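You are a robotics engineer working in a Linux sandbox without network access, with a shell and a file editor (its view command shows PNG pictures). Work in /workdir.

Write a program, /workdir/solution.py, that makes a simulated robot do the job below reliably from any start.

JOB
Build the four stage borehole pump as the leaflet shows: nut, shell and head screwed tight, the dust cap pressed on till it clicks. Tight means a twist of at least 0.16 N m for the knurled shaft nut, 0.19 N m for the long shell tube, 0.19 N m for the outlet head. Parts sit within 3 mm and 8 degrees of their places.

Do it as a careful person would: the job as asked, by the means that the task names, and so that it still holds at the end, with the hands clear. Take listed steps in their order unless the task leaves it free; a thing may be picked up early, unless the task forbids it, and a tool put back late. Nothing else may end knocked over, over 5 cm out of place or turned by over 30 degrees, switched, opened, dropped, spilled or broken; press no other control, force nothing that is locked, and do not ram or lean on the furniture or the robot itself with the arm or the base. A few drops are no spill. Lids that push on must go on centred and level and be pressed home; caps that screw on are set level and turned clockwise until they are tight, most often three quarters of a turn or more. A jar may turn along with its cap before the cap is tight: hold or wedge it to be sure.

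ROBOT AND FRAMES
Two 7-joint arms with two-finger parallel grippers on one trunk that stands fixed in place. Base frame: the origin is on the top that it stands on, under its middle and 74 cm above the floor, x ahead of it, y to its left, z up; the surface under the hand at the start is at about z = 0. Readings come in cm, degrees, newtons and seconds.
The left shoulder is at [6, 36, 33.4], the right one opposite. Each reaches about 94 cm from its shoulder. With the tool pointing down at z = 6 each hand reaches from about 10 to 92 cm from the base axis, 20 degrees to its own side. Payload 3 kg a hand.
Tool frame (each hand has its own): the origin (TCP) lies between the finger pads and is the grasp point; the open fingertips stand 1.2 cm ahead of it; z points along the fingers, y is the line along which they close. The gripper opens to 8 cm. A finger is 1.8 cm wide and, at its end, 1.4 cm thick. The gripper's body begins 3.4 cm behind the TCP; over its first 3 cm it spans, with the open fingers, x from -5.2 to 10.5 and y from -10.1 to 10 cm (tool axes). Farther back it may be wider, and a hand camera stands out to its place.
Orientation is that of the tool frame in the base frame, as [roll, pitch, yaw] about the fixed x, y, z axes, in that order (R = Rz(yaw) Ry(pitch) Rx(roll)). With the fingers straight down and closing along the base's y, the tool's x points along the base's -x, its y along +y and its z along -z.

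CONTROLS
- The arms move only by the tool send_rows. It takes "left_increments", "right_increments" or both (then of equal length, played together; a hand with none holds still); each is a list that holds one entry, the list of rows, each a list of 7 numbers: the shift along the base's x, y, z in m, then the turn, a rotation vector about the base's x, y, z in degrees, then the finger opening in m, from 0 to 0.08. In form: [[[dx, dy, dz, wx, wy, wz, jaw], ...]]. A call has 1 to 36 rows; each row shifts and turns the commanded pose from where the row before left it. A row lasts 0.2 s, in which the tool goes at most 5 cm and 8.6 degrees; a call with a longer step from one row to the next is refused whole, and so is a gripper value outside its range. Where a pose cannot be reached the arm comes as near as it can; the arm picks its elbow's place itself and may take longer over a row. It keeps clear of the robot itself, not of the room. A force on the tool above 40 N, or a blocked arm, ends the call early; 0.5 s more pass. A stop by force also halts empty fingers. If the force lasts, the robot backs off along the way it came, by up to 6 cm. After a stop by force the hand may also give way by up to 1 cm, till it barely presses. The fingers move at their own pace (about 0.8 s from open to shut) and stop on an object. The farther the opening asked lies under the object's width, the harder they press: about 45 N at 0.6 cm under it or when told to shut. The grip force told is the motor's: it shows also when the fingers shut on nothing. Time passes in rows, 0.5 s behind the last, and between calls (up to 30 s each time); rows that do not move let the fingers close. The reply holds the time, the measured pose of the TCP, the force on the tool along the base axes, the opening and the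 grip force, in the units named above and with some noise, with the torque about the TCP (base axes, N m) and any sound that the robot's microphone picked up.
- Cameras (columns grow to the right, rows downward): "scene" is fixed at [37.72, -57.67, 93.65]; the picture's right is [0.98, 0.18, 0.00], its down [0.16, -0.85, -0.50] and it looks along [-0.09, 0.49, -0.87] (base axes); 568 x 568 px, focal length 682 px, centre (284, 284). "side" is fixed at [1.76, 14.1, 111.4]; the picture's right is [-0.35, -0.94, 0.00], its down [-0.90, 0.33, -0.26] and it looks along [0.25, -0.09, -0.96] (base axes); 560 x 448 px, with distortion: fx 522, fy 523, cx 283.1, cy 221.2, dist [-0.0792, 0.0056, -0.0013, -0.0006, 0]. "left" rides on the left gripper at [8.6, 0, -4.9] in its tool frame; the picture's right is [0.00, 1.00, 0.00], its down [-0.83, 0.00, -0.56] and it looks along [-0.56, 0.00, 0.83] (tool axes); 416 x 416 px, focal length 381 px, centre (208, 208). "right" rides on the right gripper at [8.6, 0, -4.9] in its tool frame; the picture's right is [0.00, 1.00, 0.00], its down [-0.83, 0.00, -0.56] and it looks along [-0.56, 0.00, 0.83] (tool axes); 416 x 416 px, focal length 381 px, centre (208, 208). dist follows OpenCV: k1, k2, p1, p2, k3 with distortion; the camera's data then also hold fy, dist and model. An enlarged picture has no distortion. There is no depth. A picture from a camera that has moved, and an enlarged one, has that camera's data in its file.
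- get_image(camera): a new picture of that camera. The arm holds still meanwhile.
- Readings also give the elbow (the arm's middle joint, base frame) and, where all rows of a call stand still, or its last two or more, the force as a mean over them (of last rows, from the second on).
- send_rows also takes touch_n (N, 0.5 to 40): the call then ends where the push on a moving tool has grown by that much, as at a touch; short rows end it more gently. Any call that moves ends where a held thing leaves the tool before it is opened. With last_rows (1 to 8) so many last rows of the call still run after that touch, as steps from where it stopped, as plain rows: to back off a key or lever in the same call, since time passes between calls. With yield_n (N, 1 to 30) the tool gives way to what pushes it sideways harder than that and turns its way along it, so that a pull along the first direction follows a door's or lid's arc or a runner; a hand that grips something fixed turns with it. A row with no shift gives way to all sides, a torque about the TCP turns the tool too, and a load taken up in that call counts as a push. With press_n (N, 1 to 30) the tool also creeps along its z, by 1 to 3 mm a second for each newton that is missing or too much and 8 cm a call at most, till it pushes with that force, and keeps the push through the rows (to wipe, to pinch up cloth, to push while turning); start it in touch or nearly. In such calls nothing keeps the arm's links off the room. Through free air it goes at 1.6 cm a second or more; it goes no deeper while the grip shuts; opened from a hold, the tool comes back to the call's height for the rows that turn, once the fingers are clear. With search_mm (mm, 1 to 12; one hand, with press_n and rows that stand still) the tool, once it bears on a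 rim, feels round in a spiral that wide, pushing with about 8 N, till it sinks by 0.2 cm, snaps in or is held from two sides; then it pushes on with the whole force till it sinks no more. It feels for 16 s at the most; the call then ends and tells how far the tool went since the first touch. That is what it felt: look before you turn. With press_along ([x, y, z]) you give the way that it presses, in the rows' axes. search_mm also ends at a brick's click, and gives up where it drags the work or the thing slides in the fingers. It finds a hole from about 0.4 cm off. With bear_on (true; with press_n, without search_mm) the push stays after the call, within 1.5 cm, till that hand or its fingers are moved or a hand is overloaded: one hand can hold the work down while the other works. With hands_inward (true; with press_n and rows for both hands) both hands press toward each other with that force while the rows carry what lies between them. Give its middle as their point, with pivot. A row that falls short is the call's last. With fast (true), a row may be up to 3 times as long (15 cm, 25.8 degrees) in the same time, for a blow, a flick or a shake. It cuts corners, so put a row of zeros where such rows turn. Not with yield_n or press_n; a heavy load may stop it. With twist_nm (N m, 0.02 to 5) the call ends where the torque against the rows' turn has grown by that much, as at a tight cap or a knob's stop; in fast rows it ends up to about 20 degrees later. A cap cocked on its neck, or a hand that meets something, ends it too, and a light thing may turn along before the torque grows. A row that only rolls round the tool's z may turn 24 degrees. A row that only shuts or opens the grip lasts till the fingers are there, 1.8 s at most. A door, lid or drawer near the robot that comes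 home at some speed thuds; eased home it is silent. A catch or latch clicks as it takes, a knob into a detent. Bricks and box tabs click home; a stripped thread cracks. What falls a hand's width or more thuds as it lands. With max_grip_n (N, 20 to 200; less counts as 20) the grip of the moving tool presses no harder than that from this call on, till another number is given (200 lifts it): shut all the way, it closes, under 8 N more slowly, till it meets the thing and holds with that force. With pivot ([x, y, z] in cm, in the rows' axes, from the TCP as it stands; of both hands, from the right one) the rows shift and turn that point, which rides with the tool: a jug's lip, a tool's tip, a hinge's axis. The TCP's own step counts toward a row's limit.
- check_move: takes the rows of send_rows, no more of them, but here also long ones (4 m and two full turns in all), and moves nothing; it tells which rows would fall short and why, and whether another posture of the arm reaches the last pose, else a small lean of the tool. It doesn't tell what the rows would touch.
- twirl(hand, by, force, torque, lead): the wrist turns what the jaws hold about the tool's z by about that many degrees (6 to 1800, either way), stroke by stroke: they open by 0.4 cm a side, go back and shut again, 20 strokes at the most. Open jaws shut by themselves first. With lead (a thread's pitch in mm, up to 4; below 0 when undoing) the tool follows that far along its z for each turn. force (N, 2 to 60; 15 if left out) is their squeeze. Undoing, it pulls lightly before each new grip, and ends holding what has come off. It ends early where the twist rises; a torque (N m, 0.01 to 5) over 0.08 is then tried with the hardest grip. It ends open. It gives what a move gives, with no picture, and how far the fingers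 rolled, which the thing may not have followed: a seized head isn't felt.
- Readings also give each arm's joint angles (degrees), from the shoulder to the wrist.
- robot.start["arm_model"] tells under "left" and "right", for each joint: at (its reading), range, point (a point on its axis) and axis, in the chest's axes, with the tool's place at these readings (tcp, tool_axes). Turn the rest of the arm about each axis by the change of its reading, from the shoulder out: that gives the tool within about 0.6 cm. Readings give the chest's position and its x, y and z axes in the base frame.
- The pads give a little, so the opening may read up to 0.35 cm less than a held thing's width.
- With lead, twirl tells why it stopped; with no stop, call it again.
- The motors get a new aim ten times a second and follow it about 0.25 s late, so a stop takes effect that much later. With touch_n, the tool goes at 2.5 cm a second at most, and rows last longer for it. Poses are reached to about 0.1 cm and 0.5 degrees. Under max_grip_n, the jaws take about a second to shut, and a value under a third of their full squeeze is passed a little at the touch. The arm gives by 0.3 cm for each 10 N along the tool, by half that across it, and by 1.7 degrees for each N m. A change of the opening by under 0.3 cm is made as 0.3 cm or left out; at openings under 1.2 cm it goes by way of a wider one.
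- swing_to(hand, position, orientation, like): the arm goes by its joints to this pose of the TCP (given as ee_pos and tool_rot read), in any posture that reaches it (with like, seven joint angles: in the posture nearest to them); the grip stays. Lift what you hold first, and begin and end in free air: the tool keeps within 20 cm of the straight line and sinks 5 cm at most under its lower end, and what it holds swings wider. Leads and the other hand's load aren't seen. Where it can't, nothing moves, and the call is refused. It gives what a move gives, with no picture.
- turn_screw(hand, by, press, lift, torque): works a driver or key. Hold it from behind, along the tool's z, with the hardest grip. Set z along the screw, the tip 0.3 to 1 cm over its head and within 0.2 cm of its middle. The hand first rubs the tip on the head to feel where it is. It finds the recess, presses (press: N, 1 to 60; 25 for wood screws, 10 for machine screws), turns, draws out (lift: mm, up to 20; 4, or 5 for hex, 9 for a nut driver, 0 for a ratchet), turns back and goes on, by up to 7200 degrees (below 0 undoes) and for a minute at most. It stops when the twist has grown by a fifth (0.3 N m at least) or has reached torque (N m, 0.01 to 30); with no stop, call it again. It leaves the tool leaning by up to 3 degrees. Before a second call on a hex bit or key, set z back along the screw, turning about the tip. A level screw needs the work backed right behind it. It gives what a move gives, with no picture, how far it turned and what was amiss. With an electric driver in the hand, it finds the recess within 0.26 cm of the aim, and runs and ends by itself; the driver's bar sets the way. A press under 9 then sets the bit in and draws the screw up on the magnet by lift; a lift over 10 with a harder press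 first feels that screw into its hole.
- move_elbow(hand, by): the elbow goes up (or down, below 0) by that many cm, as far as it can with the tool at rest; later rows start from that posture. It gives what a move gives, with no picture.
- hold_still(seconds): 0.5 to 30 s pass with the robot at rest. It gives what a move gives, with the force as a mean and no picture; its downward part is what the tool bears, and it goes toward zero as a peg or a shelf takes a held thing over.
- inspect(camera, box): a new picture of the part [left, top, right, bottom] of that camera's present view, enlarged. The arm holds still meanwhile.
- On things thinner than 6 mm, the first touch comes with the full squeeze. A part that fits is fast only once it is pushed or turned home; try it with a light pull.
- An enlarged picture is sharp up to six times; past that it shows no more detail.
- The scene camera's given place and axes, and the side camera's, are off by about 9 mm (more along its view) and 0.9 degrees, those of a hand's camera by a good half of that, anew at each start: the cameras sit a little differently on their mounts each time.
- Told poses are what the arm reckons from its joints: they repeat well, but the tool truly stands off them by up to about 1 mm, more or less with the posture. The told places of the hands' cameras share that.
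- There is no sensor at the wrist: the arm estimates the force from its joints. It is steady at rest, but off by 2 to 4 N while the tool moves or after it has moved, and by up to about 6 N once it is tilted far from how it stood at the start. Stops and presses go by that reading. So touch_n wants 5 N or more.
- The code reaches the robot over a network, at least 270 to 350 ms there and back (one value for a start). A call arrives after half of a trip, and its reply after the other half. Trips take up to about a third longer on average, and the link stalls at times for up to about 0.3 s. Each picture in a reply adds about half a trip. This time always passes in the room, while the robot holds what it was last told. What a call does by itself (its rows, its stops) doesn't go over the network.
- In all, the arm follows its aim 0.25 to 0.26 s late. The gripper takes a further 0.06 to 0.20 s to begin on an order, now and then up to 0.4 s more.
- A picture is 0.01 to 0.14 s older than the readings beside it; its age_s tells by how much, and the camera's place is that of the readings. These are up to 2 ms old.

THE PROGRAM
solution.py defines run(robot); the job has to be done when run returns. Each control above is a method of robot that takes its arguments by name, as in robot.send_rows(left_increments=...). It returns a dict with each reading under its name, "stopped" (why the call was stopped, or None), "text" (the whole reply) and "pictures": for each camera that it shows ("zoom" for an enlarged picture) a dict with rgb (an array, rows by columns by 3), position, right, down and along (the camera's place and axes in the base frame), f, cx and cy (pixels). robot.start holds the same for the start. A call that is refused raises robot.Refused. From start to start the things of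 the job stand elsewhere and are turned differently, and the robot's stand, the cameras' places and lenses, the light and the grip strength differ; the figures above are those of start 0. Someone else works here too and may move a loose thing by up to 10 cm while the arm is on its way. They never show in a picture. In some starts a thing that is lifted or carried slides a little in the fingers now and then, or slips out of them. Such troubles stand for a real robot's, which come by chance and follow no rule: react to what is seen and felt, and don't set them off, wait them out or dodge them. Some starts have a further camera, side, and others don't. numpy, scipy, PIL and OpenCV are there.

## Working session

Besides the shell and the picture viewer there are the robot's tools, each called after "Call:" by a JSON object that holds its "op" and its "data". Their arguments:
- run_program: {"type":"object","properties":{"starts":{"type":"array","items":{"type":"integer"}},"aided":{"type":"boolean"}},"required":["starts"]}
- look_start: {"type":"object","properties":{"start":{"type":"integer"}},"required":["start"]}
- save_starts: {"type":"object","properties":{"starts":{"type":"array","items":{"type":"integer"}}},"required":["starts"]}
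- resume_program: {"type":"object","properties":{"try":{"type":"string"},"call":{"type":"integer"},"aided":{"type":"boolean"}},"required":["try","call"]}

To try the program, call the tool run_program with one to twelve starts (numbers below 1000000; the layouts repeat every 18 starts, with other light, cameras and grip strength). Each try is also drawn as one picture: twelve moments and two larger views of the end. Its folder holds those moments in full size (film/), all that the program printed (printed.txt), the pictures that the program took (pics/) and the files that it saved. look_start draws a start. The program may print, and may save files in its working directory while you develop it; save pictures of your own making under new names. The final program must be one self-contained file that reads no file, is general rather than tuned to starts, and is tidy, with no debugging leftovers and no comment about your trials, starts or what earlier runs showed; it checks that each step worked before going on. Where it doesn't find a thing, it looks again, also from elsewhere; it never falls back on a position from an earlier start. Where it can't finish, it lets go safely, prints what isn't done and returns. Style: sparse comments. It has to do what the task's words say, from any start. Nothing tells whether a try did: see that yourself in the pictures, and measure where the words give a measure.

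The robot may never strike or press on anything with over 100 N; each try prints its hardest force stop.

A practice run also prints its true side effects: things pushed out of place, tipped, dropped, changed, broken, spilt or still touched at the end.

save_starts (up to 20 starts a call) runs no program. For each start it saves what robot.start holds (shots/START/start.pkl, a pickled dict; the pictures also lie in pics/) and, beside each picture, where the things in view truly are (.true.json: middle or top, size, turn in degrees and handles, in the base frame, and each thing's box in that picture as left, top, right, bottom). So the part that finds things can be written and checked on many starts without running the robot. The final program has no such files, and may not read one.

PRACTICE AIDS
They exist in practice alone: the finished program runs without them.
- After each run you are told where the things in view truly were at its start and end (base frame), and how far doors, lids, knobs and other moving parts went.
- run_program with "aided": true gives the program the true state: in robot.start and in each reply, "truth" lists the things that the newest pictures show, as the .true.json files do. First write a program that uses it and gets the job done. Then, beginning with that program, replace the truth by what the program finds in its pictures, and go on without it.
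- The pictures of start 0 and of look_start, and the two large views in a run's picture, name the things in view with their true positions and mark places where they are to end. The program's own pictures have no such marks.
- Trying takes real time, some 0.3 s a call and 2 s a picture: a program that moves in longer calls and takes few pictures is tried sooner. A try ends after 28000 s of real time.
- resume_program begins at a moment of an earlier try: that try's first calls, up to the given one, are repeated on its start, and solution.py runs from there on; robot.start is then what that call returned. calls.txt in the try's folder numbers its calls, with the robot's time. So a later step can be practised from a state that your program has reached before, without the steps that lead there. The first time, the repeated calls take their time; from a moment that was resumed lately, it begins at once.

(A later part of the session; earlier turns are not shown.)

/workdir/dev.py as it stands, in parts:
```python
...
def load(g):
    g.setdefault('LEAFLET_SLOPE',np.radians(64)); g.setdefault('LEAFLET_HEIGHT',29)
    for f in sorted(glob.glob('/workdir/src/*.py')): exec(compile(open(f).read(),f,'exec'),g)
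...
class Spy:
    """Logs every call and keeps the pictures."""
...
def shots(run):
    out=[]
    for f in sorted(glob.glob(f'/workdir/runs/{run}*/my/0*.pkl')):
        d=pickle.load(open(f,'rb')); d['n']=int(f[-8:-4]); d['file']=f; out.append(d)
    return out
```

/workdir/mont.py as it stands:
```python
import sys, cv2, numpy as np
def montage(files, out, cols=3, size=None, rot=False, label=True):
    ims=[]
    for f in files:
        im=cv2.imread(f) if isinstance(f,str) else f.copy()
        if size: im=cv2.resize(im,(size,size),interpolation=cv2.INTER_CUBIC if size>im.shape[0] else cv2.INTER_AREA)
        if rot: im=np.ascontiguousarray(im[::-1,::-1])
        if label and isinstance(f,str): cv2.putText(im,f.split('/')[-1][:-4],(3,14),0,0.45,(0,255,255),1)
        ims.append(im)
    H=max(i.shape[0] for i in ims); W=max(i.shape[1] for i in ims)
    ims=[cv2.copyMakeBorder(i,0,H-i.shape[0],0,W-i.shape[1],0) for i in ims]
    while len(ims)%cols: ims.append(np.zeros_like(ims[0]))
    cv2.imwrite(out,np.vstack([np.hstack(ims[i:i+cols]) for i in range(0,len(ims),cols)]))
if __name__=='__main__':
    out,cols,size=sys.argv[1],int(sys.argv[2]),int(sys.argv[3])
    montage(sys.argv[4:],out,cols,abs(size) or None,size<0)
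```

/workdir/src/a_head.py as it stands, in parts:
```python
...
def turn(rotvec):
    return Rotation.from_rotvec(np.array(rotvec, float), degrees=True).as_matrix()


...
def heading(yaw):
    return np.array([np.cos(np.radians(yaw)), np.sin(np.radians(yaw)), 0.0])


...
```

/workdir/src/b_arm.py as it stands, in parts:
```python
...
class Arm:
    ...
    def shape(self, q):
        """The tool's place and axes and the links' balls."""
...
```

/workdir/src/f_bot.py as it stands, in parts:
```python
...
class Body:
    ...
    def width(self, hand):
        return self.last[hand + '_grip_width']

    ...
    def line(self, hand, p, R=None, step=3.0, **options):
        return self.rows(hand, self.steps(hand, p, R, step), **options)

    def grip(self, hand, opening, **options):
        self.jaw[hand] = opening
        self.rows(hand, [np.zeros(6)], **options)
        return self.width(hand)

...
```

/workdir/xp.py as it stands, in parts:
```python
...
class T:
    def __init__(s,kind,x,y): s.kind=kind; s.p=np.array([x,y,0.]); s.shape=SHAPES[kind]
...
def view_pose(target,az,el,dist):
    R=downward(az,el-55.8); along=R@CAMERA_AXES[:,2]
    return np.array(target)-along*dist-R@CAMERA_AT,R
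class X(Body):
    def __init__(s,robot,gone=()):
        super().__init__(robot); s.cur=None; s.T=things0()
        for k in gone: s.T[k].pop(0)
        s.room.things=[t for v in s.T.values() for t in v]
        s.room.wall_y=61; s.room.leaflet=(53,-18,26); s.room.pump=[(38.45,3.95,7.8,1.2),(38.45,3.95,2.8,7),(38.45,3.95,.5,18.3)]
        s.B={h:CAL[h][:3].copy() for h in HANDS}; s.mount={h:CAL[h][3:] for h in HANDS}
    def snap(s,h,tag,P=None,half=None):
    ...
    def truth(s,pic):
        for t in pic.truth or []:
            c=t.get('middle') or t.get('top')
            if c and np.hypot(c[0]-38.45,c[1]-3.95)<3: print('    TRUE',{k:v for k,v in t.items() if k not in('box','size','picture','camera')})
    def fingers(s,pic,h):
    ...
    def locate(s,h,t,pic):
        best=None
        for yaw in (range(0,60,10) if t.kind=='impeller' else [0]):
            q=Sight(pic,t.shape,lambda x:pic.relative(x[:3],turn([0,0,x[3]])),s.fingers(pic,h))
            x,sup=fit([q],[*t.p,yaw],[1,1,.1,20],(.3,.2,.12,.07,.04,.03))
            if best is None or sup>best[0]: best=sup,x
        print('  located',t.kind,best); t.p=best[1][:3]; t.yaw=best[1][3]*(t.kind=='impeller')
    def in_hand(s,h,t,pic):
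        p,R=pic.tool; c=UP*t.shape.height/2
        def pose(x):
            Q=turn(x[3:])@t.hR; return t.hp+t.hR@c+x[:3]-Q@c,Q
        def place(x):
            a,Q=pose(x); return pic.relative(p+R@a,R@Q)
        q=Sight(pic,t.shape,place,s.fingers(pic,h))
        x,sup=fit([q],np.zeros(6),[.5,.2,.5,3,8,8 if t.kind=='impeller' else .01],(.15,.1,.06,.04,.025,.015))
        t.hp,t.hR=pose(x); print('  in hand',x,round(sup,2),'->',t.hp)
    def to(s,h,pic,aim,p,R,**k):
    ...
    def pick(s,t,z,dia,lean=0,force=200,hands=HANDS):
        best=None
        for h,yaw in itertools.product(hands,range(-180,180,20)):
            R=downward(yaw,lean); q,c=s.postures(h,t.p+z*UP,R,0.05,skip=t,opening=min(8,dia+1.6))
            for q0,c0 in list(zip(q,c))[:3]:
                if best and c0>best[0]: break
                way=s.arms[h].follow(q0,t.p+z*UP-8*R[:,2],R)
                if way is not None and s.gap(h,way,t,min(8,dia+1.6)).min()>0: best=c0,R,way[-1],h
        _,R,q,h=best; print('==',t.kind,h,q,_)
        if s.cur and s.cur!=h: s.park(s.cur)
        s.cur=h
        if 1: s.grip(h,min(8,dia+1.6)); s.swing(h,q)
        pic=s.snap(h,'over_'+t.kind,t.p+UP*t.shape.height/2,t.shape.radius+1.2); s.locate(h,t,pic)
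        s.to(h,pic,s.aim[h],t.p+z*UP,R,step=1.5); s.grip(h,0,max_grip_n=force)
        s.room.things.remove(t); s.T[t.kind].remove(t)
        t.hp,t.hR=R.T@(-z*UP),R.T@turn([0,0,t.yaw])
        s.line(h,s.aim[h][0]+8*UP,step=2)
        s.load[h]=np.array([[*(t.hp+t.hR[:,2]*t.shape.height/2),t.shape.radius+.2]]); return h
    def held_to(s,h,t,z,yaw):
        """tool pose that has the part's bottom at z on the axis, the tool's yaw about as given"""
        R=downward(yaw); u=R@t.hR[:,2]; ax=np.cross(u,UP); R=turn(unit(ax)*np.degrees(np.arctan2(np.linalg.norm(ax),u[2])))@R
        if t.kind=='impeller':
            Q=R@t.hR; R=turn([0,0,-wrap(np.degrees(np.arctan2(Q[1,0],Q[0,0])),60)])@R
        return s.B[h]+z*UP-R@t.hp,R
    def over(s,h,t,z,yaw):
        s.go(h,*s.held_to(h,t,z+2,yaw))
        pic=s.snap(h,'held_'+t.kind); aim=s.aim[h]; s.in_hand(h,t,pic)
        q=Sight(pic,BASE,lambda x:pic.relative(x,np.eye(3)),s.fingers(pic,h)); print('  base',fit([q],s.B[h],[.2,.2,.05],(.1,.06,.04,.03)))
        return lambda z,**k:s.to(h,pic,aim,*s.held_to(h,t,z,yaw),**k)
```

```bash
cd /workdir; cut -c1-200 runs/007_start0/printed.txt | grep -v hold_still | head -64; python3 - <<'E'
import dev,cv2,numpy as np
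from mont import montage
S=dev.shots('007')
def im(d,g=1.3):
    a=d['pic']['rgb'][...,::-1]; a=(255*(a/255.)**(1/g)).astype('u1').copy(); cv2.putText(a,d['tag'],(4,14),0,.5,(0,255,255)); return a
montage([im(d) for d in S[:9]],'v/a.png',3)
print(S[2]['truth'])
E
```

```text
  [1] 1.6 swing_to l dq 0  -> [45.96, 35.99, 41.47] [-179.9, 0.3, 160.0] F[-3.2, 0.7, -0.1] Tz-0.01 w8.0 0.1
  [2] 4.3 swing_to r dq 1  -> [35.95, -61.06, 41.4] [-180.0, -0.3, 139.9] F[2.4, 0.1, -0.6] Tz0.39 w8.0 0.0
== sleeve right [ 72.23  27.3   -1.35 115.91   1.03  36.8   30.21] 0.41217786341986823
  [3] 6.7 send_rows r n1 d[0.0, 0.0, 0.0] w[0.0, 0.0, 0.0] j7.0  -> [35.99, -61.04, 41.4] [-180.0, -0.3, 139.9] F[2.3, 0.1, -0.7] Tz0.39 w7.0 0.2
  [4] 10.5 swing_to r dq 3  -> [43.45, 0.16, 39.96] [179.9, 0.3, 154.0] F[2.1, -0.5, -0.9] Tz0.12 w7.0 0.1
  [5] 12.6 swing_to r dq 1  -> [25.71, 20.91, 11.18] [-179.9, -0.1, -140.1] F[0.0, -0.2, 0.4] Tz0.32 w7.0 0.1
  [7] inspect right over_sleeve
  located sleeve (np.float64(0.7664022939064676), array([25.6 , 20.87, -0.  ,  4.22]))
  [8] 16.8 send_rows r n6 d[-0.05, -0.03, -8.0] w[0.1, -0.1, 0.0] j7.0  -> [25.65, 20.96, 3.29] [179.9, -0.1, -140.1] F[0.5, -0.1, 1.0] Tz0.31 w7.0 0.1
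  [9] 18.9 send_rows r n1 d[0.0, 0.0, 0.0] w[0.0, 0.0, 0.0] j0.0 {'max_grip_n': 200} -> [25.64, 20.93, 3.28] [179.9, -0.1, -140.1] F[0.6, -0.1, 0.8] Tz0.37 w5.21 45.0
  [10] 20.7 send_rows r n5 d[0.0, 0.0, 8.0] w[0.0, 0.0, 0.0] j0.0  -> [25.59, 20.82, 11.15] [-180.0, -0.1, -140.1] F[1.7, 0.9, 0.2] Tz0.22 w5.21 44.7
  [11] 23.1 swing_to r dq 1  -> [38.44, 3.95, 31.99] [179.7, 0.0, -139.9] F[1.2, -0.2, -0.5] Tz0.18 w5.21 45.3
  [12] 24.5 swing_to r dq 0  -> [38.41, 3.93, 23.94] [180.0, 0.1, -139.9] F[1.2, -1.4, 0.8] Tz0.26 w5.21 44.8
  [14] get_image right held_sleeve
  in hand [-0.   -0.   -0.03  0.24 -0.52  0.  ] 0.77 -> [-0.01 -0.01  3.17]
  base (array([38.39,  3.91, -0.01]), np.float64(0.6193306330457251))
  [15] 27.7 send_rows r n1 d[0.1, 0.02, -2.02] w[-0.1, 0.6, -0.2] j0.0  -> [38.51, 3.91, 21.91] [179.8, -0.5, -140.4] F[-0.1, 0.1, -0.7] Tz0.28 w5.21 45.3
  [16] 31.2 send_rows r n7 d[0.0, 0.0, -6.7] w[-0.0, -0.0, -0.0] j0.0 {'touch_n': 8} -> [38.52, 3.97, 15.27] [179.8, -0.5, -140.4] F[0.0, 0.4, -0.9] Tz0.4 w5.21 45.4
  [17] 32.5 send_rows r n1 d[0.0, 0.0, 0.0] w[0.0, 0.0, 0.0] j6.6  -> [38.52, 3.97, 15.26] [179.8, -0.5, -140.4] F[0.0, 0.3, -0.5] Tz0.42 w6.61 0.1
      >> heard: thud
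  [18] 34.0 send_rows r n3 d[0.0, 0.0, 7.73] w[0.0, 0.0, 0.0] j6.6  -> [38.51, 3.87, 23.07] [179.8, -0.4, -140.4] F[2.4, -0.8, -1.0] Tz0.25 w6.61 0.1
  [20] inspect right after_sleeve
== bowl right [ 60.08  10.79   1.03 147.2   -0.51  22.01  41.57] 1.3671744485622157
  [21] 37.7 send_rows r n1 d[0.0, 0.0, 0.0] w[0.0, 0.0, 0.0] j6.5  -> [38.49, 3.89, 22.99] [179.8, -0.5, -140.4] F[2.1, -0.9, -0.9] Tz0.25 w6.61 0.0
  [22] 40.1 swing_to r dq 2  -> [27.62, 3.24, 17.69] [180.0, 0.0, -160.1] F[1.1, -0.7, -1.4] Tz0.48 w6.61 0.0
  [23] 41.5 swing_to r dq 1  -> [27.61, 3.29, 9.71] [-180.0, -0.1, -160.0] F[2.3, -1.0, 0.5] Tz0.16 w6.61 0.1
  [25] inspect right over_bowl
  located bowl (np.float64(0.7990779678411), array([27.48,  3.25,  0.03,  1.11]))
  [26] 45.8 send_rows r n6 d[-0.01, -0.04, -7.96] w[0.0, -0.0, -0.1] j6.5  -> [27.56, 3.27, 1.74] [-180.0, 0.0, -160.0] F[0.5, -1.0, 0.7] Tz0.48 w6.61 0.1
  [27] 47.8 send_rows r n1 d[0.0, 0.0, 0.0] w[0.0, 0.0, 0.0] j0.0 {'max_grip_n': 200} -> [27.55, 3.26, 1.76] [179.9, 0.0, -160.0] F[0.5, -1.0, 0.9] Tz0.44 w4.69 45.1
  [28] 49.7 send_rows r n5 d[0.0, 0.0, 8.0] w[0.0, 0.0, 0.0] j0.0  -> [27.56, 3.16, 9.71] [-180.0, 0.0, -160.1] F[0.4, -1.0, -2.0] Tz0.1 w4.69 45.0
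  [29] 51.5 swing_to r dq 4  -> [27.09, 11.54, 24.1] [-179.8, -0.1, 176.2] F[2.0, -1.6, -1.0] Tz0.3 w4.69 45.1
  [30] 54.0 swing_to r dq 17  -> [38.38, 3.93, 22.47] [-179.8, 0.0, -140.0] F[0.7, -1.0, -0.3] Tz0.35 w4.69 44.5
  [32] get_image right held_bowl
  in hand [-0.01 -0.   -0.06  0.08  0.36 -0.  ] 0.65 -> [-0.01 -0.    1.64]
  base (array([38.38,  3.88,  0.03]), np.float64(0.6294555273493284))
  [33] 57.2 send_rows r n1 d[0.09, -0.0, -2.04] w[0.5, -0.1, 0.0] j0.0  -> [38.5, 3.96, 20.42] [179.8, 0.3, -140.1] F[1.3, -0.4, 0.4] Tz0.23 w4.69 44.7
  [34] 60.2 send_rows r n6 d[0.0, 0.0, -5.2] w[0.0, 0.0, -0.0] j0.0 {'touch_n': 8} -> [38.5, 3.91, 15.22] [179.8, 0.3, -140.1] F[1.0, -1.5, 0.1] Tz0.4 w4.69 44.6
  [35] 61.5 send_rows r n1 d[0.0, 0.0, 0.0] w[0.0, 0.0, 0.0] j6.1  -> [38.49, 3.9, 15.22] [179.8, 0.3, -140.1] F[1.0, -1.5, 0.4] Tz0.4 w6.1 0.2
  [36] 63.0 send_rows r n3 d[0.0, 0.0, 7.76] w[0.0, 0.0, 0.0] j6.1  -> [38.48, 3.91, 23.02] [179.8, 0.3, -140.1] F[1.3, -2.1, -0.8] Tz0.27 w6.1 0.1
  [38] inspect right after_bowl
== impeller right [ 46.45   7.93   0.86 151.01  -0.33  21.06 -12.4 ] 2.0075507378509294
  [39] 67.0 send_rows r n1 d[0.0, 0.0, 0.0] w[0.0, 0.0, 0.0] j3.2  -> [38.51, 3.92, 23.0] [179.8, 0.3, -140.1] F[1.3, -2.0, -0.8] Tz0.25 w3.19 0.0
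  [40] 68.8 swing_to r dq 3  -> [34.99, -4.56, 17.99] [-179.9, 0.1, -120.2] F[2.6, -0.8, -0.8] Tz0.2 w3.19 0.0
  [41] 70.2 swing_to r dq 2  -> [35.0, -4.47, 10.01] [-179.9, 0.0, -120.3] F[0.9, -1.5, -0.1] Tz0.33 w3.19 0.1
  [43] inspect right over_impeller
  located impeller (np.float64(0.7483357383894045), array([ 34.89,  -4.6 ,   0.14, -13.42]))
  [44] 75.0 send_rows r n6 d[-0.03, -0.11, -7.8] w[0.1, 0.1, 0.2] j3.2  -> [35.01, -4.57, 2.18] [-179.9, 0.0, -119.8] F[1.5, -1.2, 0.9] Tz0.39 w3.19 0.1
  [45] 76.5 send_rows r n1 d[0.0, 0.0, 0.0] w[0.0, 0.0, 0.0] j0.0 {'max_grip_n': 200} -> [35.0, -4.57, 2.19] [-179.9, 0.0, -119.8] F[1.6, -1.1, 0.9] Tz0.38 w1.46 45.1
  [46] 78.3 send_rows r n5 d[0.0, 0.0, 8.0] w[0.0, 0.0, 0.0] j0.0  -> [35.02, -4.63, 10.19] [-179.9, 0.0, -119.8] F[1.8, 0.1, -1.1] Tz0.06 w1.46 44.6
  [47] 80.2 swing_to r dq 1  -> [35.09, -4.68, 26.28] [-179.9, 0.0, -119.8] F[0.7, -0.7, -0.6] Tz0.1 w1.46 44.8
  [48] 82.5 swing_to r dq 2  -> [38.43, 3.96, 22.77] [179.7, -0.1, -166.2] F[-0.2, -2.3, -1.4] Tz0.28 w1.46 44.6
  [50] get_image right held_impeller
  in hand [-0.2   0.    0.17 -0.09 -0.02  2.31] 0.55 -> [-0.21  0.01  2.17]
  base (array([38.32,  3.95,  0.03]), np.float64(0.5103461708984066))
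  [51] 85.9 send_rows r n1 d[-0.13, -0.08, -1.81] w[-0.3, -0.1, 2.3] j0.0  -> [38.29, 3.8, 21.02] [-179.8, 0.2, -164.1] F[0.7, -0.2, -0.1] Tz0.31 w1.46 44.9
  [52] 89.0 send_rows r n6 d[0.0, 0.0, -5.5] w[0.0, 0.0, 0.0] j0.0 {'touch_n': 8} -> [38.38, 3.92, 15.6] [-179.9, 0.4, -164.1] F[2.5, 2.2, 1.1] Tz0.44 w1.46 45.5
  [53] 90.7 send_rows r n1 d[0.0, 0.0, 0.0] w[0.0, 0.0, 0.0] j2.8  -> [38.38, 3.92, 15.56] [-179.7, 0.2, -164.1] F[-0.8, -1.8, -0.5] Tz0.39 w2.76 0.2
  [54] 92.2 send_rows r n3 d[0.0, 0.0, 7.53] w[0.0, 0.0, 0.0] j2.8  -> [38.23, 3.81, 22.99] [-179.7, 0.2, -164.1] F[1.3, -1.5, 0.2] Tz0.33 w2.76 0.1
  [56] inspect right after_impeller
== diffuser right [ 27.2    5.6    0.44 156.3   -0.14  18.11  67.76] 0.3222255919346044
  [57] 96.3 send_rows r n1 d[0.0, 0.0, 0.0] w[0.0, 0.0, 0.0] j6.5  -> [38.25, 3.83, 22.96] [-179.7, 0.2, -164.1] F[1.2, -1.6, 0.3] Tz0.32 w6.56 0.0
  [58] 98.4 swing_to r dq 3  -> [50.1, -12.89, 14.4] [-179.8, -0.1, 139.8] F[-0.4, 0.1, -0.8] Tz0.31 w6.56 0.1
  [59] 100.0 swing_to r dq 3  -> [41.31, -17.49, 9.43] [179.9, 0.0, 139.9] F[1.9, -0.7, -0.5] Tz0.44 w6.56 0.0
[{'name': 'strainer sleeve', 'centre': [38.5, 4.0, 4.4], 'size': [5.4, 5.4, 2.8], 'yaw': -91.0, 'tilt': 0, 'foot_top_z': [3.0, 5.8]}, {'name': 'stage bowl', 'centre': [11.4, -8.1, 0.8], 'size': [4.9, 4.9, 1.6], 'yaw': 74.0, 'tilt': 0, 'foot_top_z': [0.0, 1.6]}, {'name': 'stage impeller', 'centre': [47.3, -5.7, 0.9], 'size': [3.7, 3.5, 1.8], 'yaw': 15.0, 'tilt': 0, 'foot_top_z': [0.0, 1.8]}, {'name': 'diffuser plate', 'centre': [19.4, 36.0, 0.5], 'size': [4.9, 4.9, 1.0], 'yaw': 58.0, 'tilt': 0, 'foot_top_z': [0.0, 1.0]}, {'name': 'stage bowl', 'centre': [27.6, 3.3, 0.8], 'size': [4.9, 4.9, 1.6], 'yaw': -58.0, 'tilt': 0, 'foot_top_z': [0.0, 1.6]}, {'name': 'stage impeller', 'centre':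 [37.9, -36.4, 0.9], 'size': [3.7, 3.5, 1.8], 'yaw': -25.0, 'tilt': 0, 'foot_top_z': [0.0, 1.8]}, {'name': 'diffuser plate', 'centre': [36.2, 25.2, 0.5], 'size': [4.9, 4.9, 1.0], 'yaw': 114.0, 'tilt': 0, 'foot_top_z': [0.0, 1.0]}, {'name': 'stage bowl', 'centre': [35.1, 14.2, 0.8], 'size': [4.9, 4.9, 1.6], 'yaw': 64.0, 'tilt': 0, 'foot_top_z': [0.0, 1.6]}, {'name': 'stage impeller', 'centre': [27.2, -25.3, 0.9], 'size': [3.7, 3.5, 1.8], 'yaw': 167.0, 'tilt': 0, 'foot_top_z': [0.0, 1.8]}, {'name': 'diffuser plate', 'centre': [3.7, -21.6, 0.5], 'size': [4.9, 4.9, 1.0], 'yaw': -147.0, 'tilt': 0, 'foot_top_z': [0.0, 1.0]}, {'name': 'stage bowl', 'centre': [11.3, 6.8, 0.8], 'size': [4.9, 4.9, 1.6], 'yaw': -146.0, 'tilt': 0, 'foot_top_z': [0.0, 1.6]}, {'name': 'stage impeller', 'centre': [35.0, -4.5, 0.9], 'size': [3.7, 3.5, 1.8], 'yaw': -165.0, 'tilt': 0, 'foot_top_z': [0.0, 1.8]}, {'name': 'diffuser plate', 'centre': [41.3, -17.5, 0.5], 'size': [4.9, 4.9, 1.0], 'yaw': -23.0, 'tilt': 0, 'foot_top_z': [0.0, 1.0]}, {'name': 'top bearing', 'centre': [14.0, 19.0, 0.7], 'size': [4.7, 4.7, 1.4], 'yaw': 58.0, 'tilt': 0, 'foot_top_z': [0.0, 1.4]}, {'name': 'check valve', 'centre': [32.7, -17.5, 2.1], 'size': [2.4, 2.4, 4.2], 'yaw': -96.0, 'tilt': 0, 'foot_top_z': [0.0, 4.2]}, {'name': 'knurled shaft nut', 'centre': [40.8, -8.4, 0.6], 'size': [2.5, 2.5, 1.2], 'yaw': -108.0, 'tilt': 0, 'foot_top_z': [0.0, 1.2]}]
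```

View /workdir/v/a.png

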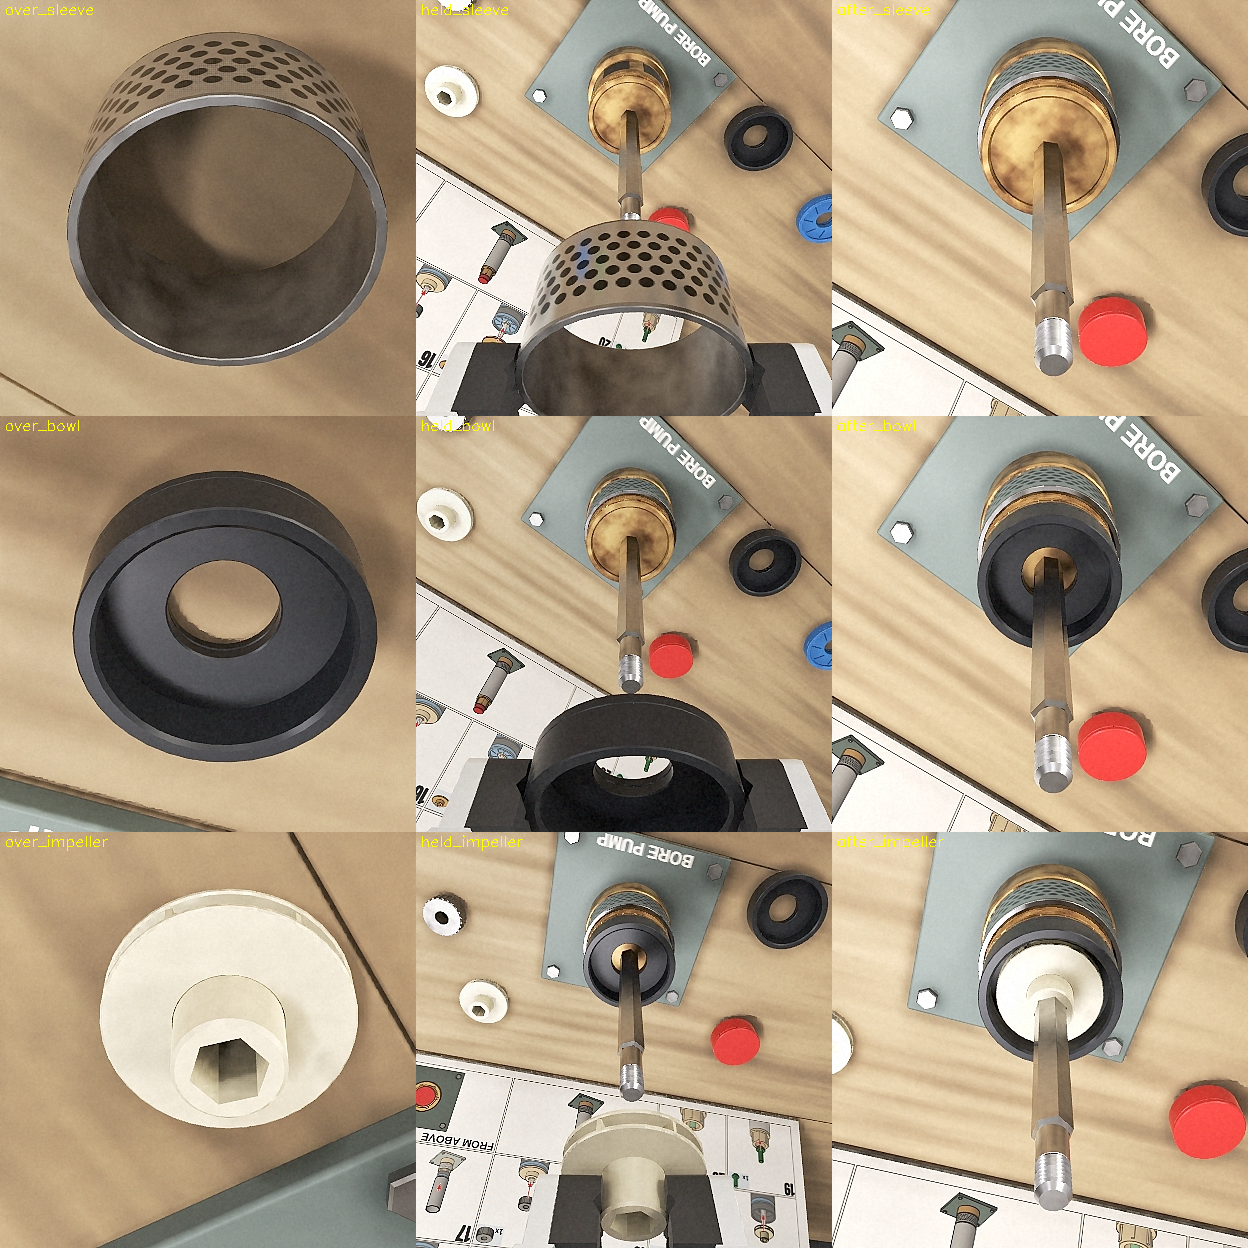

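```bash
cd /workdir; cat > solution.py <<'E'
import sys; sys.path.insert(0,'/workdir')
import dev; dev.load(globals()); exec(open('/workdir/xp.py').read())
def run(robot):
    print(list(robot.start))
    st=pickle.load(open('/workdir/runs/007_start0/my/start.pkl','rb')); robot.start['arm_model']=st['arm_model']
    robot=dev.Spy(robot); b=X(robot,['sleeve','bowl','impeller']); h='right'
    for k in range(2):
        b.grip(h,0,max_grip_n=200); b.snap(h,'closed')
        for i in range(5):
            s=b.line(h,b.aim[h][0]+2*UP); p=b.snap(h,f'lift{i}'); print([t for t in p.truth if t['name'].startswith('diff')])
            if s: break
        if not s: break
        b.grip(h,6.5); b.line(h,np.array([41.24,-17.55,1.49]))
E
sed -i "s/c=t.get('middle') or t.get('top')/c=t.get('centre')/" xp.py
```

```text
(no output)
```

Call:
{"op": "resume_program", "data": {"try": "007_start0", "call": 62, "aided": true}}

```text
start 0: the program ran to its end; ended at 137 s after 29 calls; force stops 0; side effects: bp diffuser is still touched; picture: runs/008_start0/film.png
truly, at the start (base frame, cm): strainer sleeve middle [25.7, 20.9, 1.4], turned -80.0 degrees; stage bowl middle [11.4, -8.1, 0.8], turned 74.0 degrees; stage impeller middle [47.3, -5.7, 0.9], turned 15.0 degrees; diffuser plate middle [19.4, 36.0, 0.5], turned 58.0 degrees; stage bowl middle [27.6, 3.3, 0.8], turned -58.0 degrees; stage impeller middle [37.9, -36.4, 0.9], turned -25.0 degrees; diffuser plate middle [36.2, 25.2, 0.5], turned 114.0 degrees; stage bowl middle [35.1, 14.2, 0.8], turned 64.0 degrees; stage impeller middle [27.2, -25.3, 0.9], turned 167.0 degrees; diffuser plate middle [3.7, -21.6, 0.5], turned -147.0 degrees; stage bowl middle [11.3, 6.8, 0.8], turned -146.0 degrees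; stage impeller middle [35.0, -4.5, 0.9], turned -165.0 degrees; diffuser plate middle [41.3, -17.5, 0.5], turned -23.0 degrees; top bearing middle [14.0, 19.0, 0.7], turned 58.0 degrees; check valve middle [32.7, -17.5, 2.1], turned -96.0 degrees; knurled shaft nut middle [40.8, -8.4, 0.6], turned -108.0 degrees
truly, at the end (base frame, cm): strainer sleeve middle [38.5, 4.0, 4.4], turned -91.0 degrees; stage bowl middle [11.4, -8.1, 0.8], turned 74.0 degrees; stage impeller middle [47.3, -5.7, 0.9], turned 15.0 degrees; diffuser plate middle [19.4, 36.0, 0.5], turned 58.0 degrees; stage bowl middle [38.5, 4.0, 7.6], turned -34.0 degrees; stage impeller middle [37.9, -36.4, 0.9], turned -25.0 degrees; diffuser plate middle [36.2, 25.2, 0.5], turned 114.0 degrees; stage bowl middle [35.1, 14.2, 0.8], turned 64.0 degrees; stage impeller middle [27.2, -25.3, 0.9], turned 167.0 degrees; diffuser plate middle [3.7, -21.6, 0.5], turned -147.0 degrees; stage bowl middle [11.3, 6.8, 0.8], turned -146.0 degrees; stage impeller middle [38.5, 4.0, 8.2], turned 150.0 degrees; diffuser plate middle [41.2, -17.5, 10.5], turned -25.0 degrees; top bearing middle [14.0, 19.0, 0.7], turned 58.0 degrees; check valve middle [32.7, -17.5, 2.1], turned -96.0 degrees; knurled shaft nut middle [40.8, -8.4, 0.6], turned -108.0 degrees
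[0.0, 0.0, 2.0] w[0.0, 0.0, 0.0] j0.0  -> [41.18, -17.6, 7.46] [-179.9, -0.1, 140.0] F[1.3, -2.2, -0.5] Tz0.3 w4.68 44.5
  [22] 130.0 hold_still r  {'seconds': 0.5} -> [41.22, -17.59, 7.46] [-180.0, -0.1, 140.0] F[1.4, -2.2, -0.4] Tz0.34 w4.68 45.0
  [23] get_image right lift2
[{'name': 'diffuser plate', 'centre': [19.4, 36.0, 0.5], 'size': [4.9, 4.9, 1.0], 'yaw': 58.0, 'tilt': 0, 'foot_top_z': [0.0, 1.0]}, {'name': 'diffuser plate', 'centre': [36.2, 25.2, 0.5], 'size': [4.9, 4.9, 1.0], 'yaw': 114.0, 'tilt': 0, 'foot_top_z': [0.0, 1.0]}, {'name': 'diffuser plate', 'centre': [3.7, -21.6, 0.5], 'size': [4.9, 4.9, 1.0], 'yaw': -147.0, 'tilt': 0, 'foot_top_z': [0.0, 1.0]}, {'name': 'diffuser plate', 'centre': [41.1, -17.5, 6.5], 'size': [4.9, 4.9, 1.0], 'yaw': -25.0, 'tilt': 0, 'foot_top_z': [6.0, 7.0]}]
  [24] 131.8 send_rows r n1 d[0.0, 0.0, 2.0] w[0.0, 0.0, 0.0] j0.0  -> [41.26, -17.56, 9.48] [-180.0, -0.1, 139.9] F[1.3, -1.6, -0.5] Tz0.3 w4.68 45.0
  [25] 133.2 hold_still r  {'seconds': 0.5} -> [41.27, -17.56, 9.46] [-180.0, -0.1, 139.9] F[1.3, -1.7, -0.6] Tz0.27 w4.68 45.0
  [26] get_image right lift3
[{'name': 'diffuser plate', 'centre': [19.4, 36.0, 0.5], 'size': [4.9, 4.9, 1.0], 'yaw': 58.0, 'tilt': 0, 'foot_top_z': [0.0, 1.0]}, {'name': 'diffuser plate', 'centre': [36.2, 25.2, 0.5], 'size': [4.9, 4.9, 1.0], 'yaw': 114.0, 'tilt': 0, 'foot_top_z': [0.0, 1.0]}, {'name': 'diffuser plate', 'centre': [3.7, -21.6, 0.5], 'size': [4.9, 4.9, 1.0], 'yaw': -147.0, 'tilt': 0, 'foot_top_z': [0.0, 1.0]}, {'name': 'diffuser plate', 'centre': [41.2, -17.5, 8.5], 'size': [4.9, 4.9, 1.0], 'yaw': -25.0, 'tilt': 0, 'foot_top_z': [8.0, 9.0]}]
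  [27] 134.9 send_rows r n1 d[0.0, 0.0, 2.0] w[0.0, 0.0, 0.0] j0.0  -> [41.25, -17.56, 11.46] [-179.9, -0.1, 140.0] F[0.7, 0.2, -0.8] Tz0.15 w4.68 44.9
  [28] 136.3 hold_still r  {'seconds': 0.5} -> [41.26, -17.55, 11.45] [-180.0, -0.1, 140.0] F[0.8, 0.2, -0.7] Tz0.15 w4.68 45.2
  [29] get_image right lift4
[{'name': 'diffuser plate', 'centre': [19.4, 36.0, 0.5], 'size': [4.9, 4.9, 1.0], 'yaw': 58.0, 'tilt': 0, 'foot_top_z': [0.0, 1.0]}, {'name': 'diffuser plate', 'centre': [36.2, 25.2, 0.5], 'size': [4.9, 4.9, 1.0], 'yaw': 114.0, 'tilt': 0, 'foot_top_z': [0.0, 1.0]}, {'name': 'diffuser plate', 'centre': [3.7, -21.6, 0.5], 'size': [4.9, 4.9, 1.0], 'yaw': -147.0, 'tilt': 0, 'foot_top_z': [0.0, 1.0]}, {'name': 'diffuser plate', 'centre': [41.2, -17.5, 10.5], 'size': [4.9, 4.9, 1.0], 'yaw': -25.0, 'tilt': 0, 'foot_top_z': [10.0, 11.0]}]
```

```bash
cd /workdir; cut -c1-200 runs/008_start0/printed.txt | grep -v -e hold_still -e "^\[{" | head -24; grep "^\[{" runs/008_start0/printed.txt | sed 's/.*{/{/' | head -4;  python3 - <<'E'
import dev,cv2,numpy as np
from mont import montage
S=dev.shots('008')
def im(d,g=1.3):
    a=d['pic']['rgb'][...,::-1]; a=(255*(a/255.)**(1/g)).astype('u1').copy(); cv2.putText(a,d['tag'],(4,14),0,.5,(0,255,255)); return a
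montage([im(d) for d in S[:6]],'v/a.png',3)
E
```

```text
['stopped', 'text', 't', 'left_ee_pos', 'left_tool_rot', 'left_contact_force', 'left_wrist_torque', 'left_grip_width', 'left_finger_force', 'left_joint angles', 'left_elbow', 'right_ee_pos', 'right_to
  [1] 106.4 send_rows r n1 d[0.0, 0.0, 0.0] w[0.0, 0.0, 0.0] j0.0 {'max_grip_n': 200} -> [41.25, -17.52, 1.49] [-180.0, 0.0, 139.9] F[1.4, -0.6, 0.2] Tz0.2 w4.69 45.0
  [3] get_image right closed
  [4] 109.7 send_rows r n1 d[0.0, 0.0, 2.0] w[0.0, 0.0, 0.0] j0.0  -> [41.22, -17.56, 3.47] [-179.9, -0.1, 140.0] F[1.1, 0.0, 0.4] Tz0.19 w4.7 0.0
  [6] get_image right lift0
  [7] 112.6 send_rows r n1 d[0.0, 0.0, 2.0] w[0.0, 0.0, 0.0] j0.0  -> [41.23, -17.54, 4.0] [-179.9, 0.0, 140.0] F[0.7, -0.5, -0.4] Tz0.09 w0.0 35.0
      >> stopped in row 1 (right hand): the held thing left the tool; the commanded pose is now the measured one
  [9] get_image right lift1
  [10] 116.2 send_rows r n1 d[0.0, 0.0, 0.0] w[0.0, 0.0, 0.0] j6.5  -> [41.22, -17.54, 3.97] [-179.9, -0.1, 140.0] F[0.7, -0.5, -0.4] Tz0.1 w6.53 0.1
  [11] 117.3 send_rows r n1 d[0.01, -0.01, -2.51] w[0.0, 0.0, 0.0] j6.5  -> [41.25, -17.51, 1.5] [-179.9, -0.1, 140.0] F[0.0, -1.8, 0.0] Tz0.34 w6.53 0.1
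  [12] 119.3 send_rows r n1 d[0.0, 0.0, 0.0] w[0.0, 0.0, 0.0] j0.0 {'max_grip_n': 200} -> [41.27, -17.55, 1.46] [180.0, -0.1, 140.0] F[-0.2, -1.8, 0.2] Tz0.48 w4.68 45.0
  [14] get_image right closed
  [15] 122.3 send_rows r n1 d[0.0, 0.0, 2.0] w[0.0, 0.0, 0.0] j0.0  -> [41.24, -17.59, 3.53] [-179.9, 0.0, 140.0] F[0.3, -0.5, -0.4] Tz0.35 w4.68 45.2
  [17] get_image right lift0
  [18] 125.5 send_rows r n1 d[0.0, 0.0, 2.0] w[0.0, 0.0, 0.0] j0.0  -> [41.21, -17.59, 5.44] [-179.9, -0.1, 140.0] F[-0.4, -1.2, -1.9] Tz0.25 w4.68 45.0
  [20] get_image right lift1
  [21] 128.6 send_rows r n1 d[0.0, 0.0, 2.0] w[0.0, 0.0, 0.0] j0.0  -> [41.18, -17.6, 7.46] [-179.9, -0.1, 140.0] F[1.3, -2.2, -0.5] Tz0.3 w4.68 44.5
  [23] get_image right lift2
  [24] 131.8 send_rows r n1 d[0.0, 0.0, 2.0] w[0.0, 0.0, 0.0] j0.0  -> [41.26, -17.56, 9.48] [-180.0, -0.1, 139.9] F[1.3, -1.6, -0.5] Tz0.3 w4.68 45.0
  [26] get_image right lift3
  [27] 134.9 send_rows r n1 d[0.0, 0.0, 2.0] w[0.0, 0.0, 0.0] j0.0  -> [41.25, -17.56, 11.46] [-179.9, -0.1, 140.0] F[0.7, 0.2, -0.8] Tz0.15 w4.68 44.9
  [29] get_image right lift4
{'name': 'diffuser plate', 'centre': [41.2, -17.4, 0.5], 'size': [4.9, 4.9, 1.0], 'yaw': -25.0, 'tilt': 0, 'foot_top_z': [0.0, 1.0]}]
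{'name': 'diffuser plate', 'centre': [41.2, -17.4, 0.5], 'size': [4.9, 4.9, 1.0], 'yaw': -25.0, 'tilt': 0, 'foot_top_z': [0.0, 1.0]}]
{'name': 'diffuser plate', 'centre': [41.2, -17.5, 2.6], 'size': [4.9, 4.9, 1.0], 'yaw': -25.0, 'tilt': 0, 'foot_top_z': [2.0, 3.1]}]
{'name': 'diffuser plate', 'centre': [41.2, -17.5, 4.6], 'size': [4.9, 4.9, 1.0], 'yaw': -25.0, 'tilt': 0, 'foot_top_z': [4.1, 5.1]}]
```

View /workdir/v/a.png

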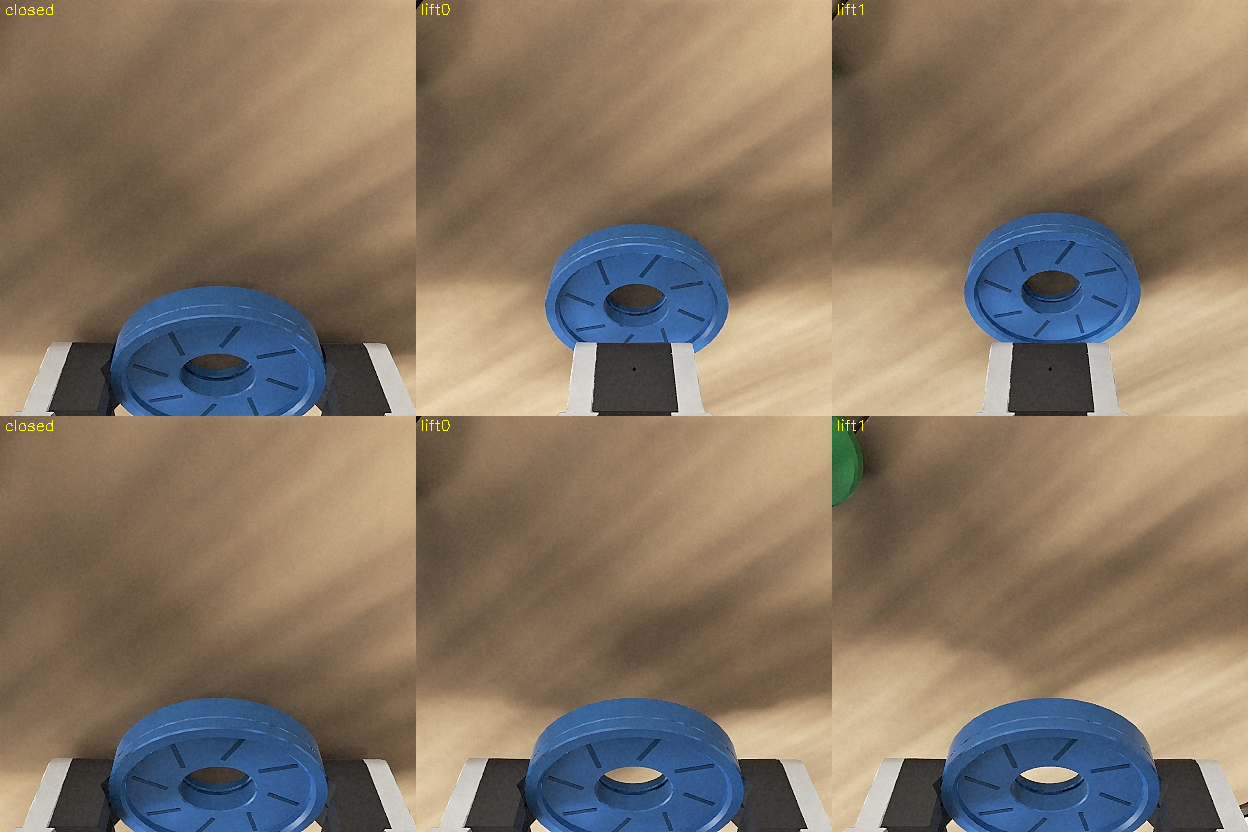

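```bash
cd /workdir; python3 - <<'E'
s=open('xp.py').read()
a=s.index("        pic=s.snap(h,'over_'+t.kind"); b=s.index("    def held_to")
s=s[:a]+'''        while True:
            pic=s.snap(h,'over_'+t.kind,t.p+UP*t.shape.height/2,t.shape.radius+1.2); s.locate(h,t,pic); t.p[2]=0
            s.to(h,pic,s.aim[h],t.p+z*UP,R,step=1.5); s.grip(h,0,max_grip_n=force)
            s.line(h,s.aim[h][0]+8*UP,step=1)
            if s.width(h)>dia-.6 and s.last[h+'_finger_force']>10: break
            s.grip(h,min(8,dia+1.6)); s.line(h,t.p+z*UP-8*R[:,2])
        s.room.things.remove(t); s.T[t.kind].remove(t)
        t.hp,t.hR=R.T@(-z*UP),R.T@turn([0,0,t.yaw])
        s.carry(h,t); return h
    def carry(s,h,t):
        r,H=t.shape.radius,t.shape.height; k=min(r,H/2,1.2)
        s.load[h]=np.array([[*(t.hp+t.hR@((r-k)*heading(a)+z*UP)),k+.2] for a in range(0,360,45) for z in np.linspace(k,H-k,int((H-2*k)/k+1.9))])
'''+s[b:]
s=s.replace("s.go(h,*s.held_to(h,t,z+2,yaw))","s.go(h,*s.held_to(h,t,z+1,yaw))")
s=s.replace("t.hp,t.hR=pose(x); print(","t.hp,t.hR=pose(x) if t.kind!='impeller' else (t.hp,t.hR); print(")
s=s.replace("super().__init__(robot); s.cur=None;","robot.start['arm_model']=pickle.load(open('/workdir/runs/007_start0/my/start.pkl','rb'))['arm_model']; super().__init__(robot); s.cur=None;")
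s=s.replace("print('    TRUE',{k:v for k,v in t.items() if k not in('box','size','picture','camera')})","print('    TRUE',t['name'],c,t['yaw'],t['tilt'])")
open('xp.py','w').write(s)
E
cat > solution.py <<'E'
import sys; sys.path.insert(0,'/workdir')
import dev; dev.load(globals()); exec(open('/workdir/xp.py').read())
def run(robot):
    robot=dev.Spy(robot); b=X(robot,['sleeve','bowl','impeller']); b.cur='right'
    G=dict(sleeve=(3.2,5.4),bowl=(1.7,4.92),impeller=(2.0,1.6),diffuser=(1.42,4.92),bearing=(1.85,2.2))
    for kind in ['diffuser']+['bowl','impeller','diffuser']*3+['bearing']:
        t=b.T[kind][0]; h=b.pick(t,*G[kind]); yaw=-40 if h=='left' else 40
        to=b.over(h,t,18.8,yaw)
        to(18.8); to(15.3-G[kind][0] if len(b.T['bowl'])>0 else {'bowl':13.6,'impeller':13.7,'diffuser':14.5,'bearing':15.3}[kind],step=1,touch_n=8)
        b.grip(h,G[kind][1]+1.2); b.load[h]=None
        b.line(h,b.aim[h][0]*[1,1,0]+23*UP)
        b.truth(b.snap(h,'after_'+kind,b.B[h]+13*UP,6))
    b.go(h,*view_pose(b.B[h]+11*UP,yaw*3,12,25)); b.snap(h,'side',b.B[h]+11*UP,8)
E
cat > show.py <<'E'
import dev,cv2,numpy as np,sys,re
from mont import montage
run,pat=sys.argv[1],sys.argv[2]; cols=int(sys.argv[3]) if len(sys.argv)>3 else 4; size=int(sys.argv[4]) if len(sys.argv)>4 else 350
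S=[d for d in dev.shots(run) if re.search(pat,f"{d['n']}:{d['tag']}")]
def im(d,g=1.3):
    a=d['pic']['rgb'][...,::-1]; a=(255*(a/255.)**(1/g)).astype('u1').copy(); cv2.putText(a,f"{d['n']} {d['tag']}",(4,16),0,.6,(0,255,255),2); return a
print(len(S)); montage([im(d) for d in S[:30]],'v/a.png',cols,size)
E
```

```text
(no output)
```

Call:
{"op": "resume_program", "data": {"try": "007_start0", "call": 56, "aided": true}}

```text
start 0: the program crashed; ended at 244 s after 89 calls; force stops 0; side effects: none; picture: runs/009_start0/film.png
truly, at the start (base frame, cm): strainer sleeve middle [25.7, 20.9, 1.4], turned -80.0 degrees; stage bowl middle [11.4, -8.1, 0.8], turned 74.0 degrees; stage impeller middle [47.3, -5.7, 0.9], turned 15.0 degrees; diffuser plate middle [19.4, 36.0, 0.5], turned 58.0 degrees; stage bowl middle [27.6, 3.3, 0.8], turned -58.0 degrees; stage impeller middle [37.9, -36.4, 0.9], turned -25.0 degrees; diffuser plate middle [36.2, 25.2, 0.5], turned 114.0 degrees; stage bowl middle [35.1, 14.2, 0.8], turned 64.0 degrees; stage impeller middle [27.2, -25.3, 0.9], turned 167.0 degrees; diffuser plate middle [3.7, -21.6, 0.5], turned -147.0 degrees; stage bowl middle [11.3, 6.8, 0.8], turned -146.0 degrees; stage impeller middle [35.0, -4.5, 0.9], turned -165.0 degrees; diffuser plate middle [41.3, -17.5, 0.5], turned -23.0 degrees; top bearing middle [14.0, 19.0, 0.7], turned 58.0 degrees; check valve middle [32.7, -17.5, 2.1], turned -96.0 degrees; knurled shaft nut middle [40.8, -8.4, 0.6], turned -108.0 degrees
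truly, at the end (base frame, cm): strainer sleeve middle [38.5, 4.0, 4.4], turned -91.0 degrees; stage bowl middle [11.4, -8.1, 0.8], turned 74.0 degrees; stage impeller middle [38.5, 4.0, 10.4], turned 30.0 degrees; diffuser plate middle [19.4, 36.0, 0.5], turned 58.0 degrees; stage bowl middle [38.5, 4.0, 7.6], turned -28.0 degrees; stage impeller middle [37.9, -36.4, 0.9], turned -25.0 degrees; diffuser plate middle [38.5, 4.0, 10.9], turned 74.0 degrees; stage bowl middle [38.5, 4.0, 9.8], turned 87.0 degrees; stage impeller middle [27.2, -25.3, 0.9], turned 167.0 degrees; diffuser plate middle [3.7, -21.6, 0.5], turned -147.0 degrees; stage bowl middle [38.6, 4.0, 12.0], turned 74.0 degrees; stage impeller middle [38.5, 4.0, 8.2], turned 152.0 degrees; diffuser plate middle [38.5, 4.0, 8.7], turned 70.0 degrees; top bearing middle [14.0, 19.0, 0.7], turned 58.0 degrees; check valve middle [32.7, -17.5, 2.1], turned -96.0 degrees; knurled shaft nut middle [40.8, -8.4, 0.6], turned -108.0 degrees
-0.4] Tz0.26 w6.48 0.1
  [78] 224.9 send_rows r n1 d[0.0, 0.0, 0.0] w[0.0, 0.0, 0.0] j0.0 {'max_grip_n': 200} -> [11.34, 6.83, 1.68] [-180.0, 0.0, 0.0] F[1.8, -1.9, -0.4] Tz0.26 w4.8 45.2
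  [79] 227.6 send_rows r n9 d[0.0, 0.0, 8.0] w[0.0, 0.0, 0.0] j0.0  -> [11.32, 6.79, 9.7] [-180.0, 0.0, 0.0] F[2.1, -0.8, -1.0] Tz0.13 w4.8 45.3
  [80] 231.2 swing_to r dq 4  -> [38.4, 3.94, 29.54] [-180.0, 0.0, -139.9] F[1.3, -1.0, -0.5] Tz0.3 w4.8 45.2
  [81] 232.6 swing_to r dq 5  -> [38.36, 3.9, 21.47] [180.0, 0.1, -139.8] F[0.8, -1.4, -0.5] Tz0.42 w4.8 44.7
  [82] 233.9 hold_still r  {'seconds': 0.5} -> [38.36, 3.89, 21.47] [-180.0, 0.0, -139.9] F[0.8, -1.4, -0.6] Tz0.43 w4.8 45.1
  [83] get_image right held_bowl
  in hand [ 0.02  0.   -0.16 -0.01  0.31  0.  ] 0.64 -> [0.02 0.   1.54]
  base (array([38.34,  3.91, -0.03]), np.float64(0.4023244788202415))
  [84] 235.7 send_rows r n1 d[0.17, 0.05, -1.15] w[0.2, -0.2, -0.2] j0.0  -> [38.56, 3.94, 20.36] [-180.0, 0.1, -140.4] F[-0.1, -2.3, -1.0] Tz0.33 w4.8 44.6
  [85] 238.8 send_rows r n6 d[0.0, 0.0, -5.2] w[0.0, 0.0, -0.0] j0.0 {'touch_n': 8} -> [38.57, 3.96, 15.12] [-180.0, 0.1, -140.4] F[0.7, -2.0, -0.5] Tz0.39 w4.8 44.5
  [86] 240.2 send_rows r n1 d[0.0, 0.0, 0.0] w[0.0, 0.0, 0.0] j6.1  -> [38.56, 3.95, 15.12] [-180.0, 0.1, -140.3] F[0.7, -1.9, -0.4] Tz0.38 w6.1 0.0
  [87] 241.7 send_rows r n3 d[0.0, 0.0, 7.87] w[0.0, 0.0, 0.0] j6.1  -> [38.54, 3.96, 23.01] [180.0, 0.3, -140.3] F[1.1, -1.3, -0.9] Tz0.3 w6.1 0.0
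  [88] 243.1 hold_still r  {'seconds': 0.5} -> [38.56, 3.98, 22.98] [180.0, 0.3, -140.3] F[1.2, -1.2, -0.8] Tz0.3 w6.1 0.1
  [89] inspect right after_bowl
    TRUE strainer sleeve [38.5, 4.0, 4.4] -91.0 0
    TRUE stage impeller [38.5, 4.0, 10.4] 30.0 0
    TRUE stage bowl [38.5, 4.0, 7.6] -28.0 0
    TRUE diffuser plate [38.5, 4.0, 10.9] 74.0 0
    TRUE stage bowl [38.5, 4.0, 9.8] 87.0 0
    TRUE stage bowl [38.6, 4.0, 12.0] 74.0 0
    TRUE stage impeller [38.5, 4.0, 8.2] 152.0 0
    TRUE diffuser plate [38.5, 4.0, 8.7] 70.0 0
Traceback (most recent call last):
  File "solution.py", line 7, in run
    t=b.T[kind][0]; h=b.pick(t,*G[kind]); yaw=-40 if h=='left' else 40
                      ~~~~~~^^^^^^^^^^^^
  File "<string>", line 72, in pick
TypeError: cannot unpack non-iterable NoneType object
```

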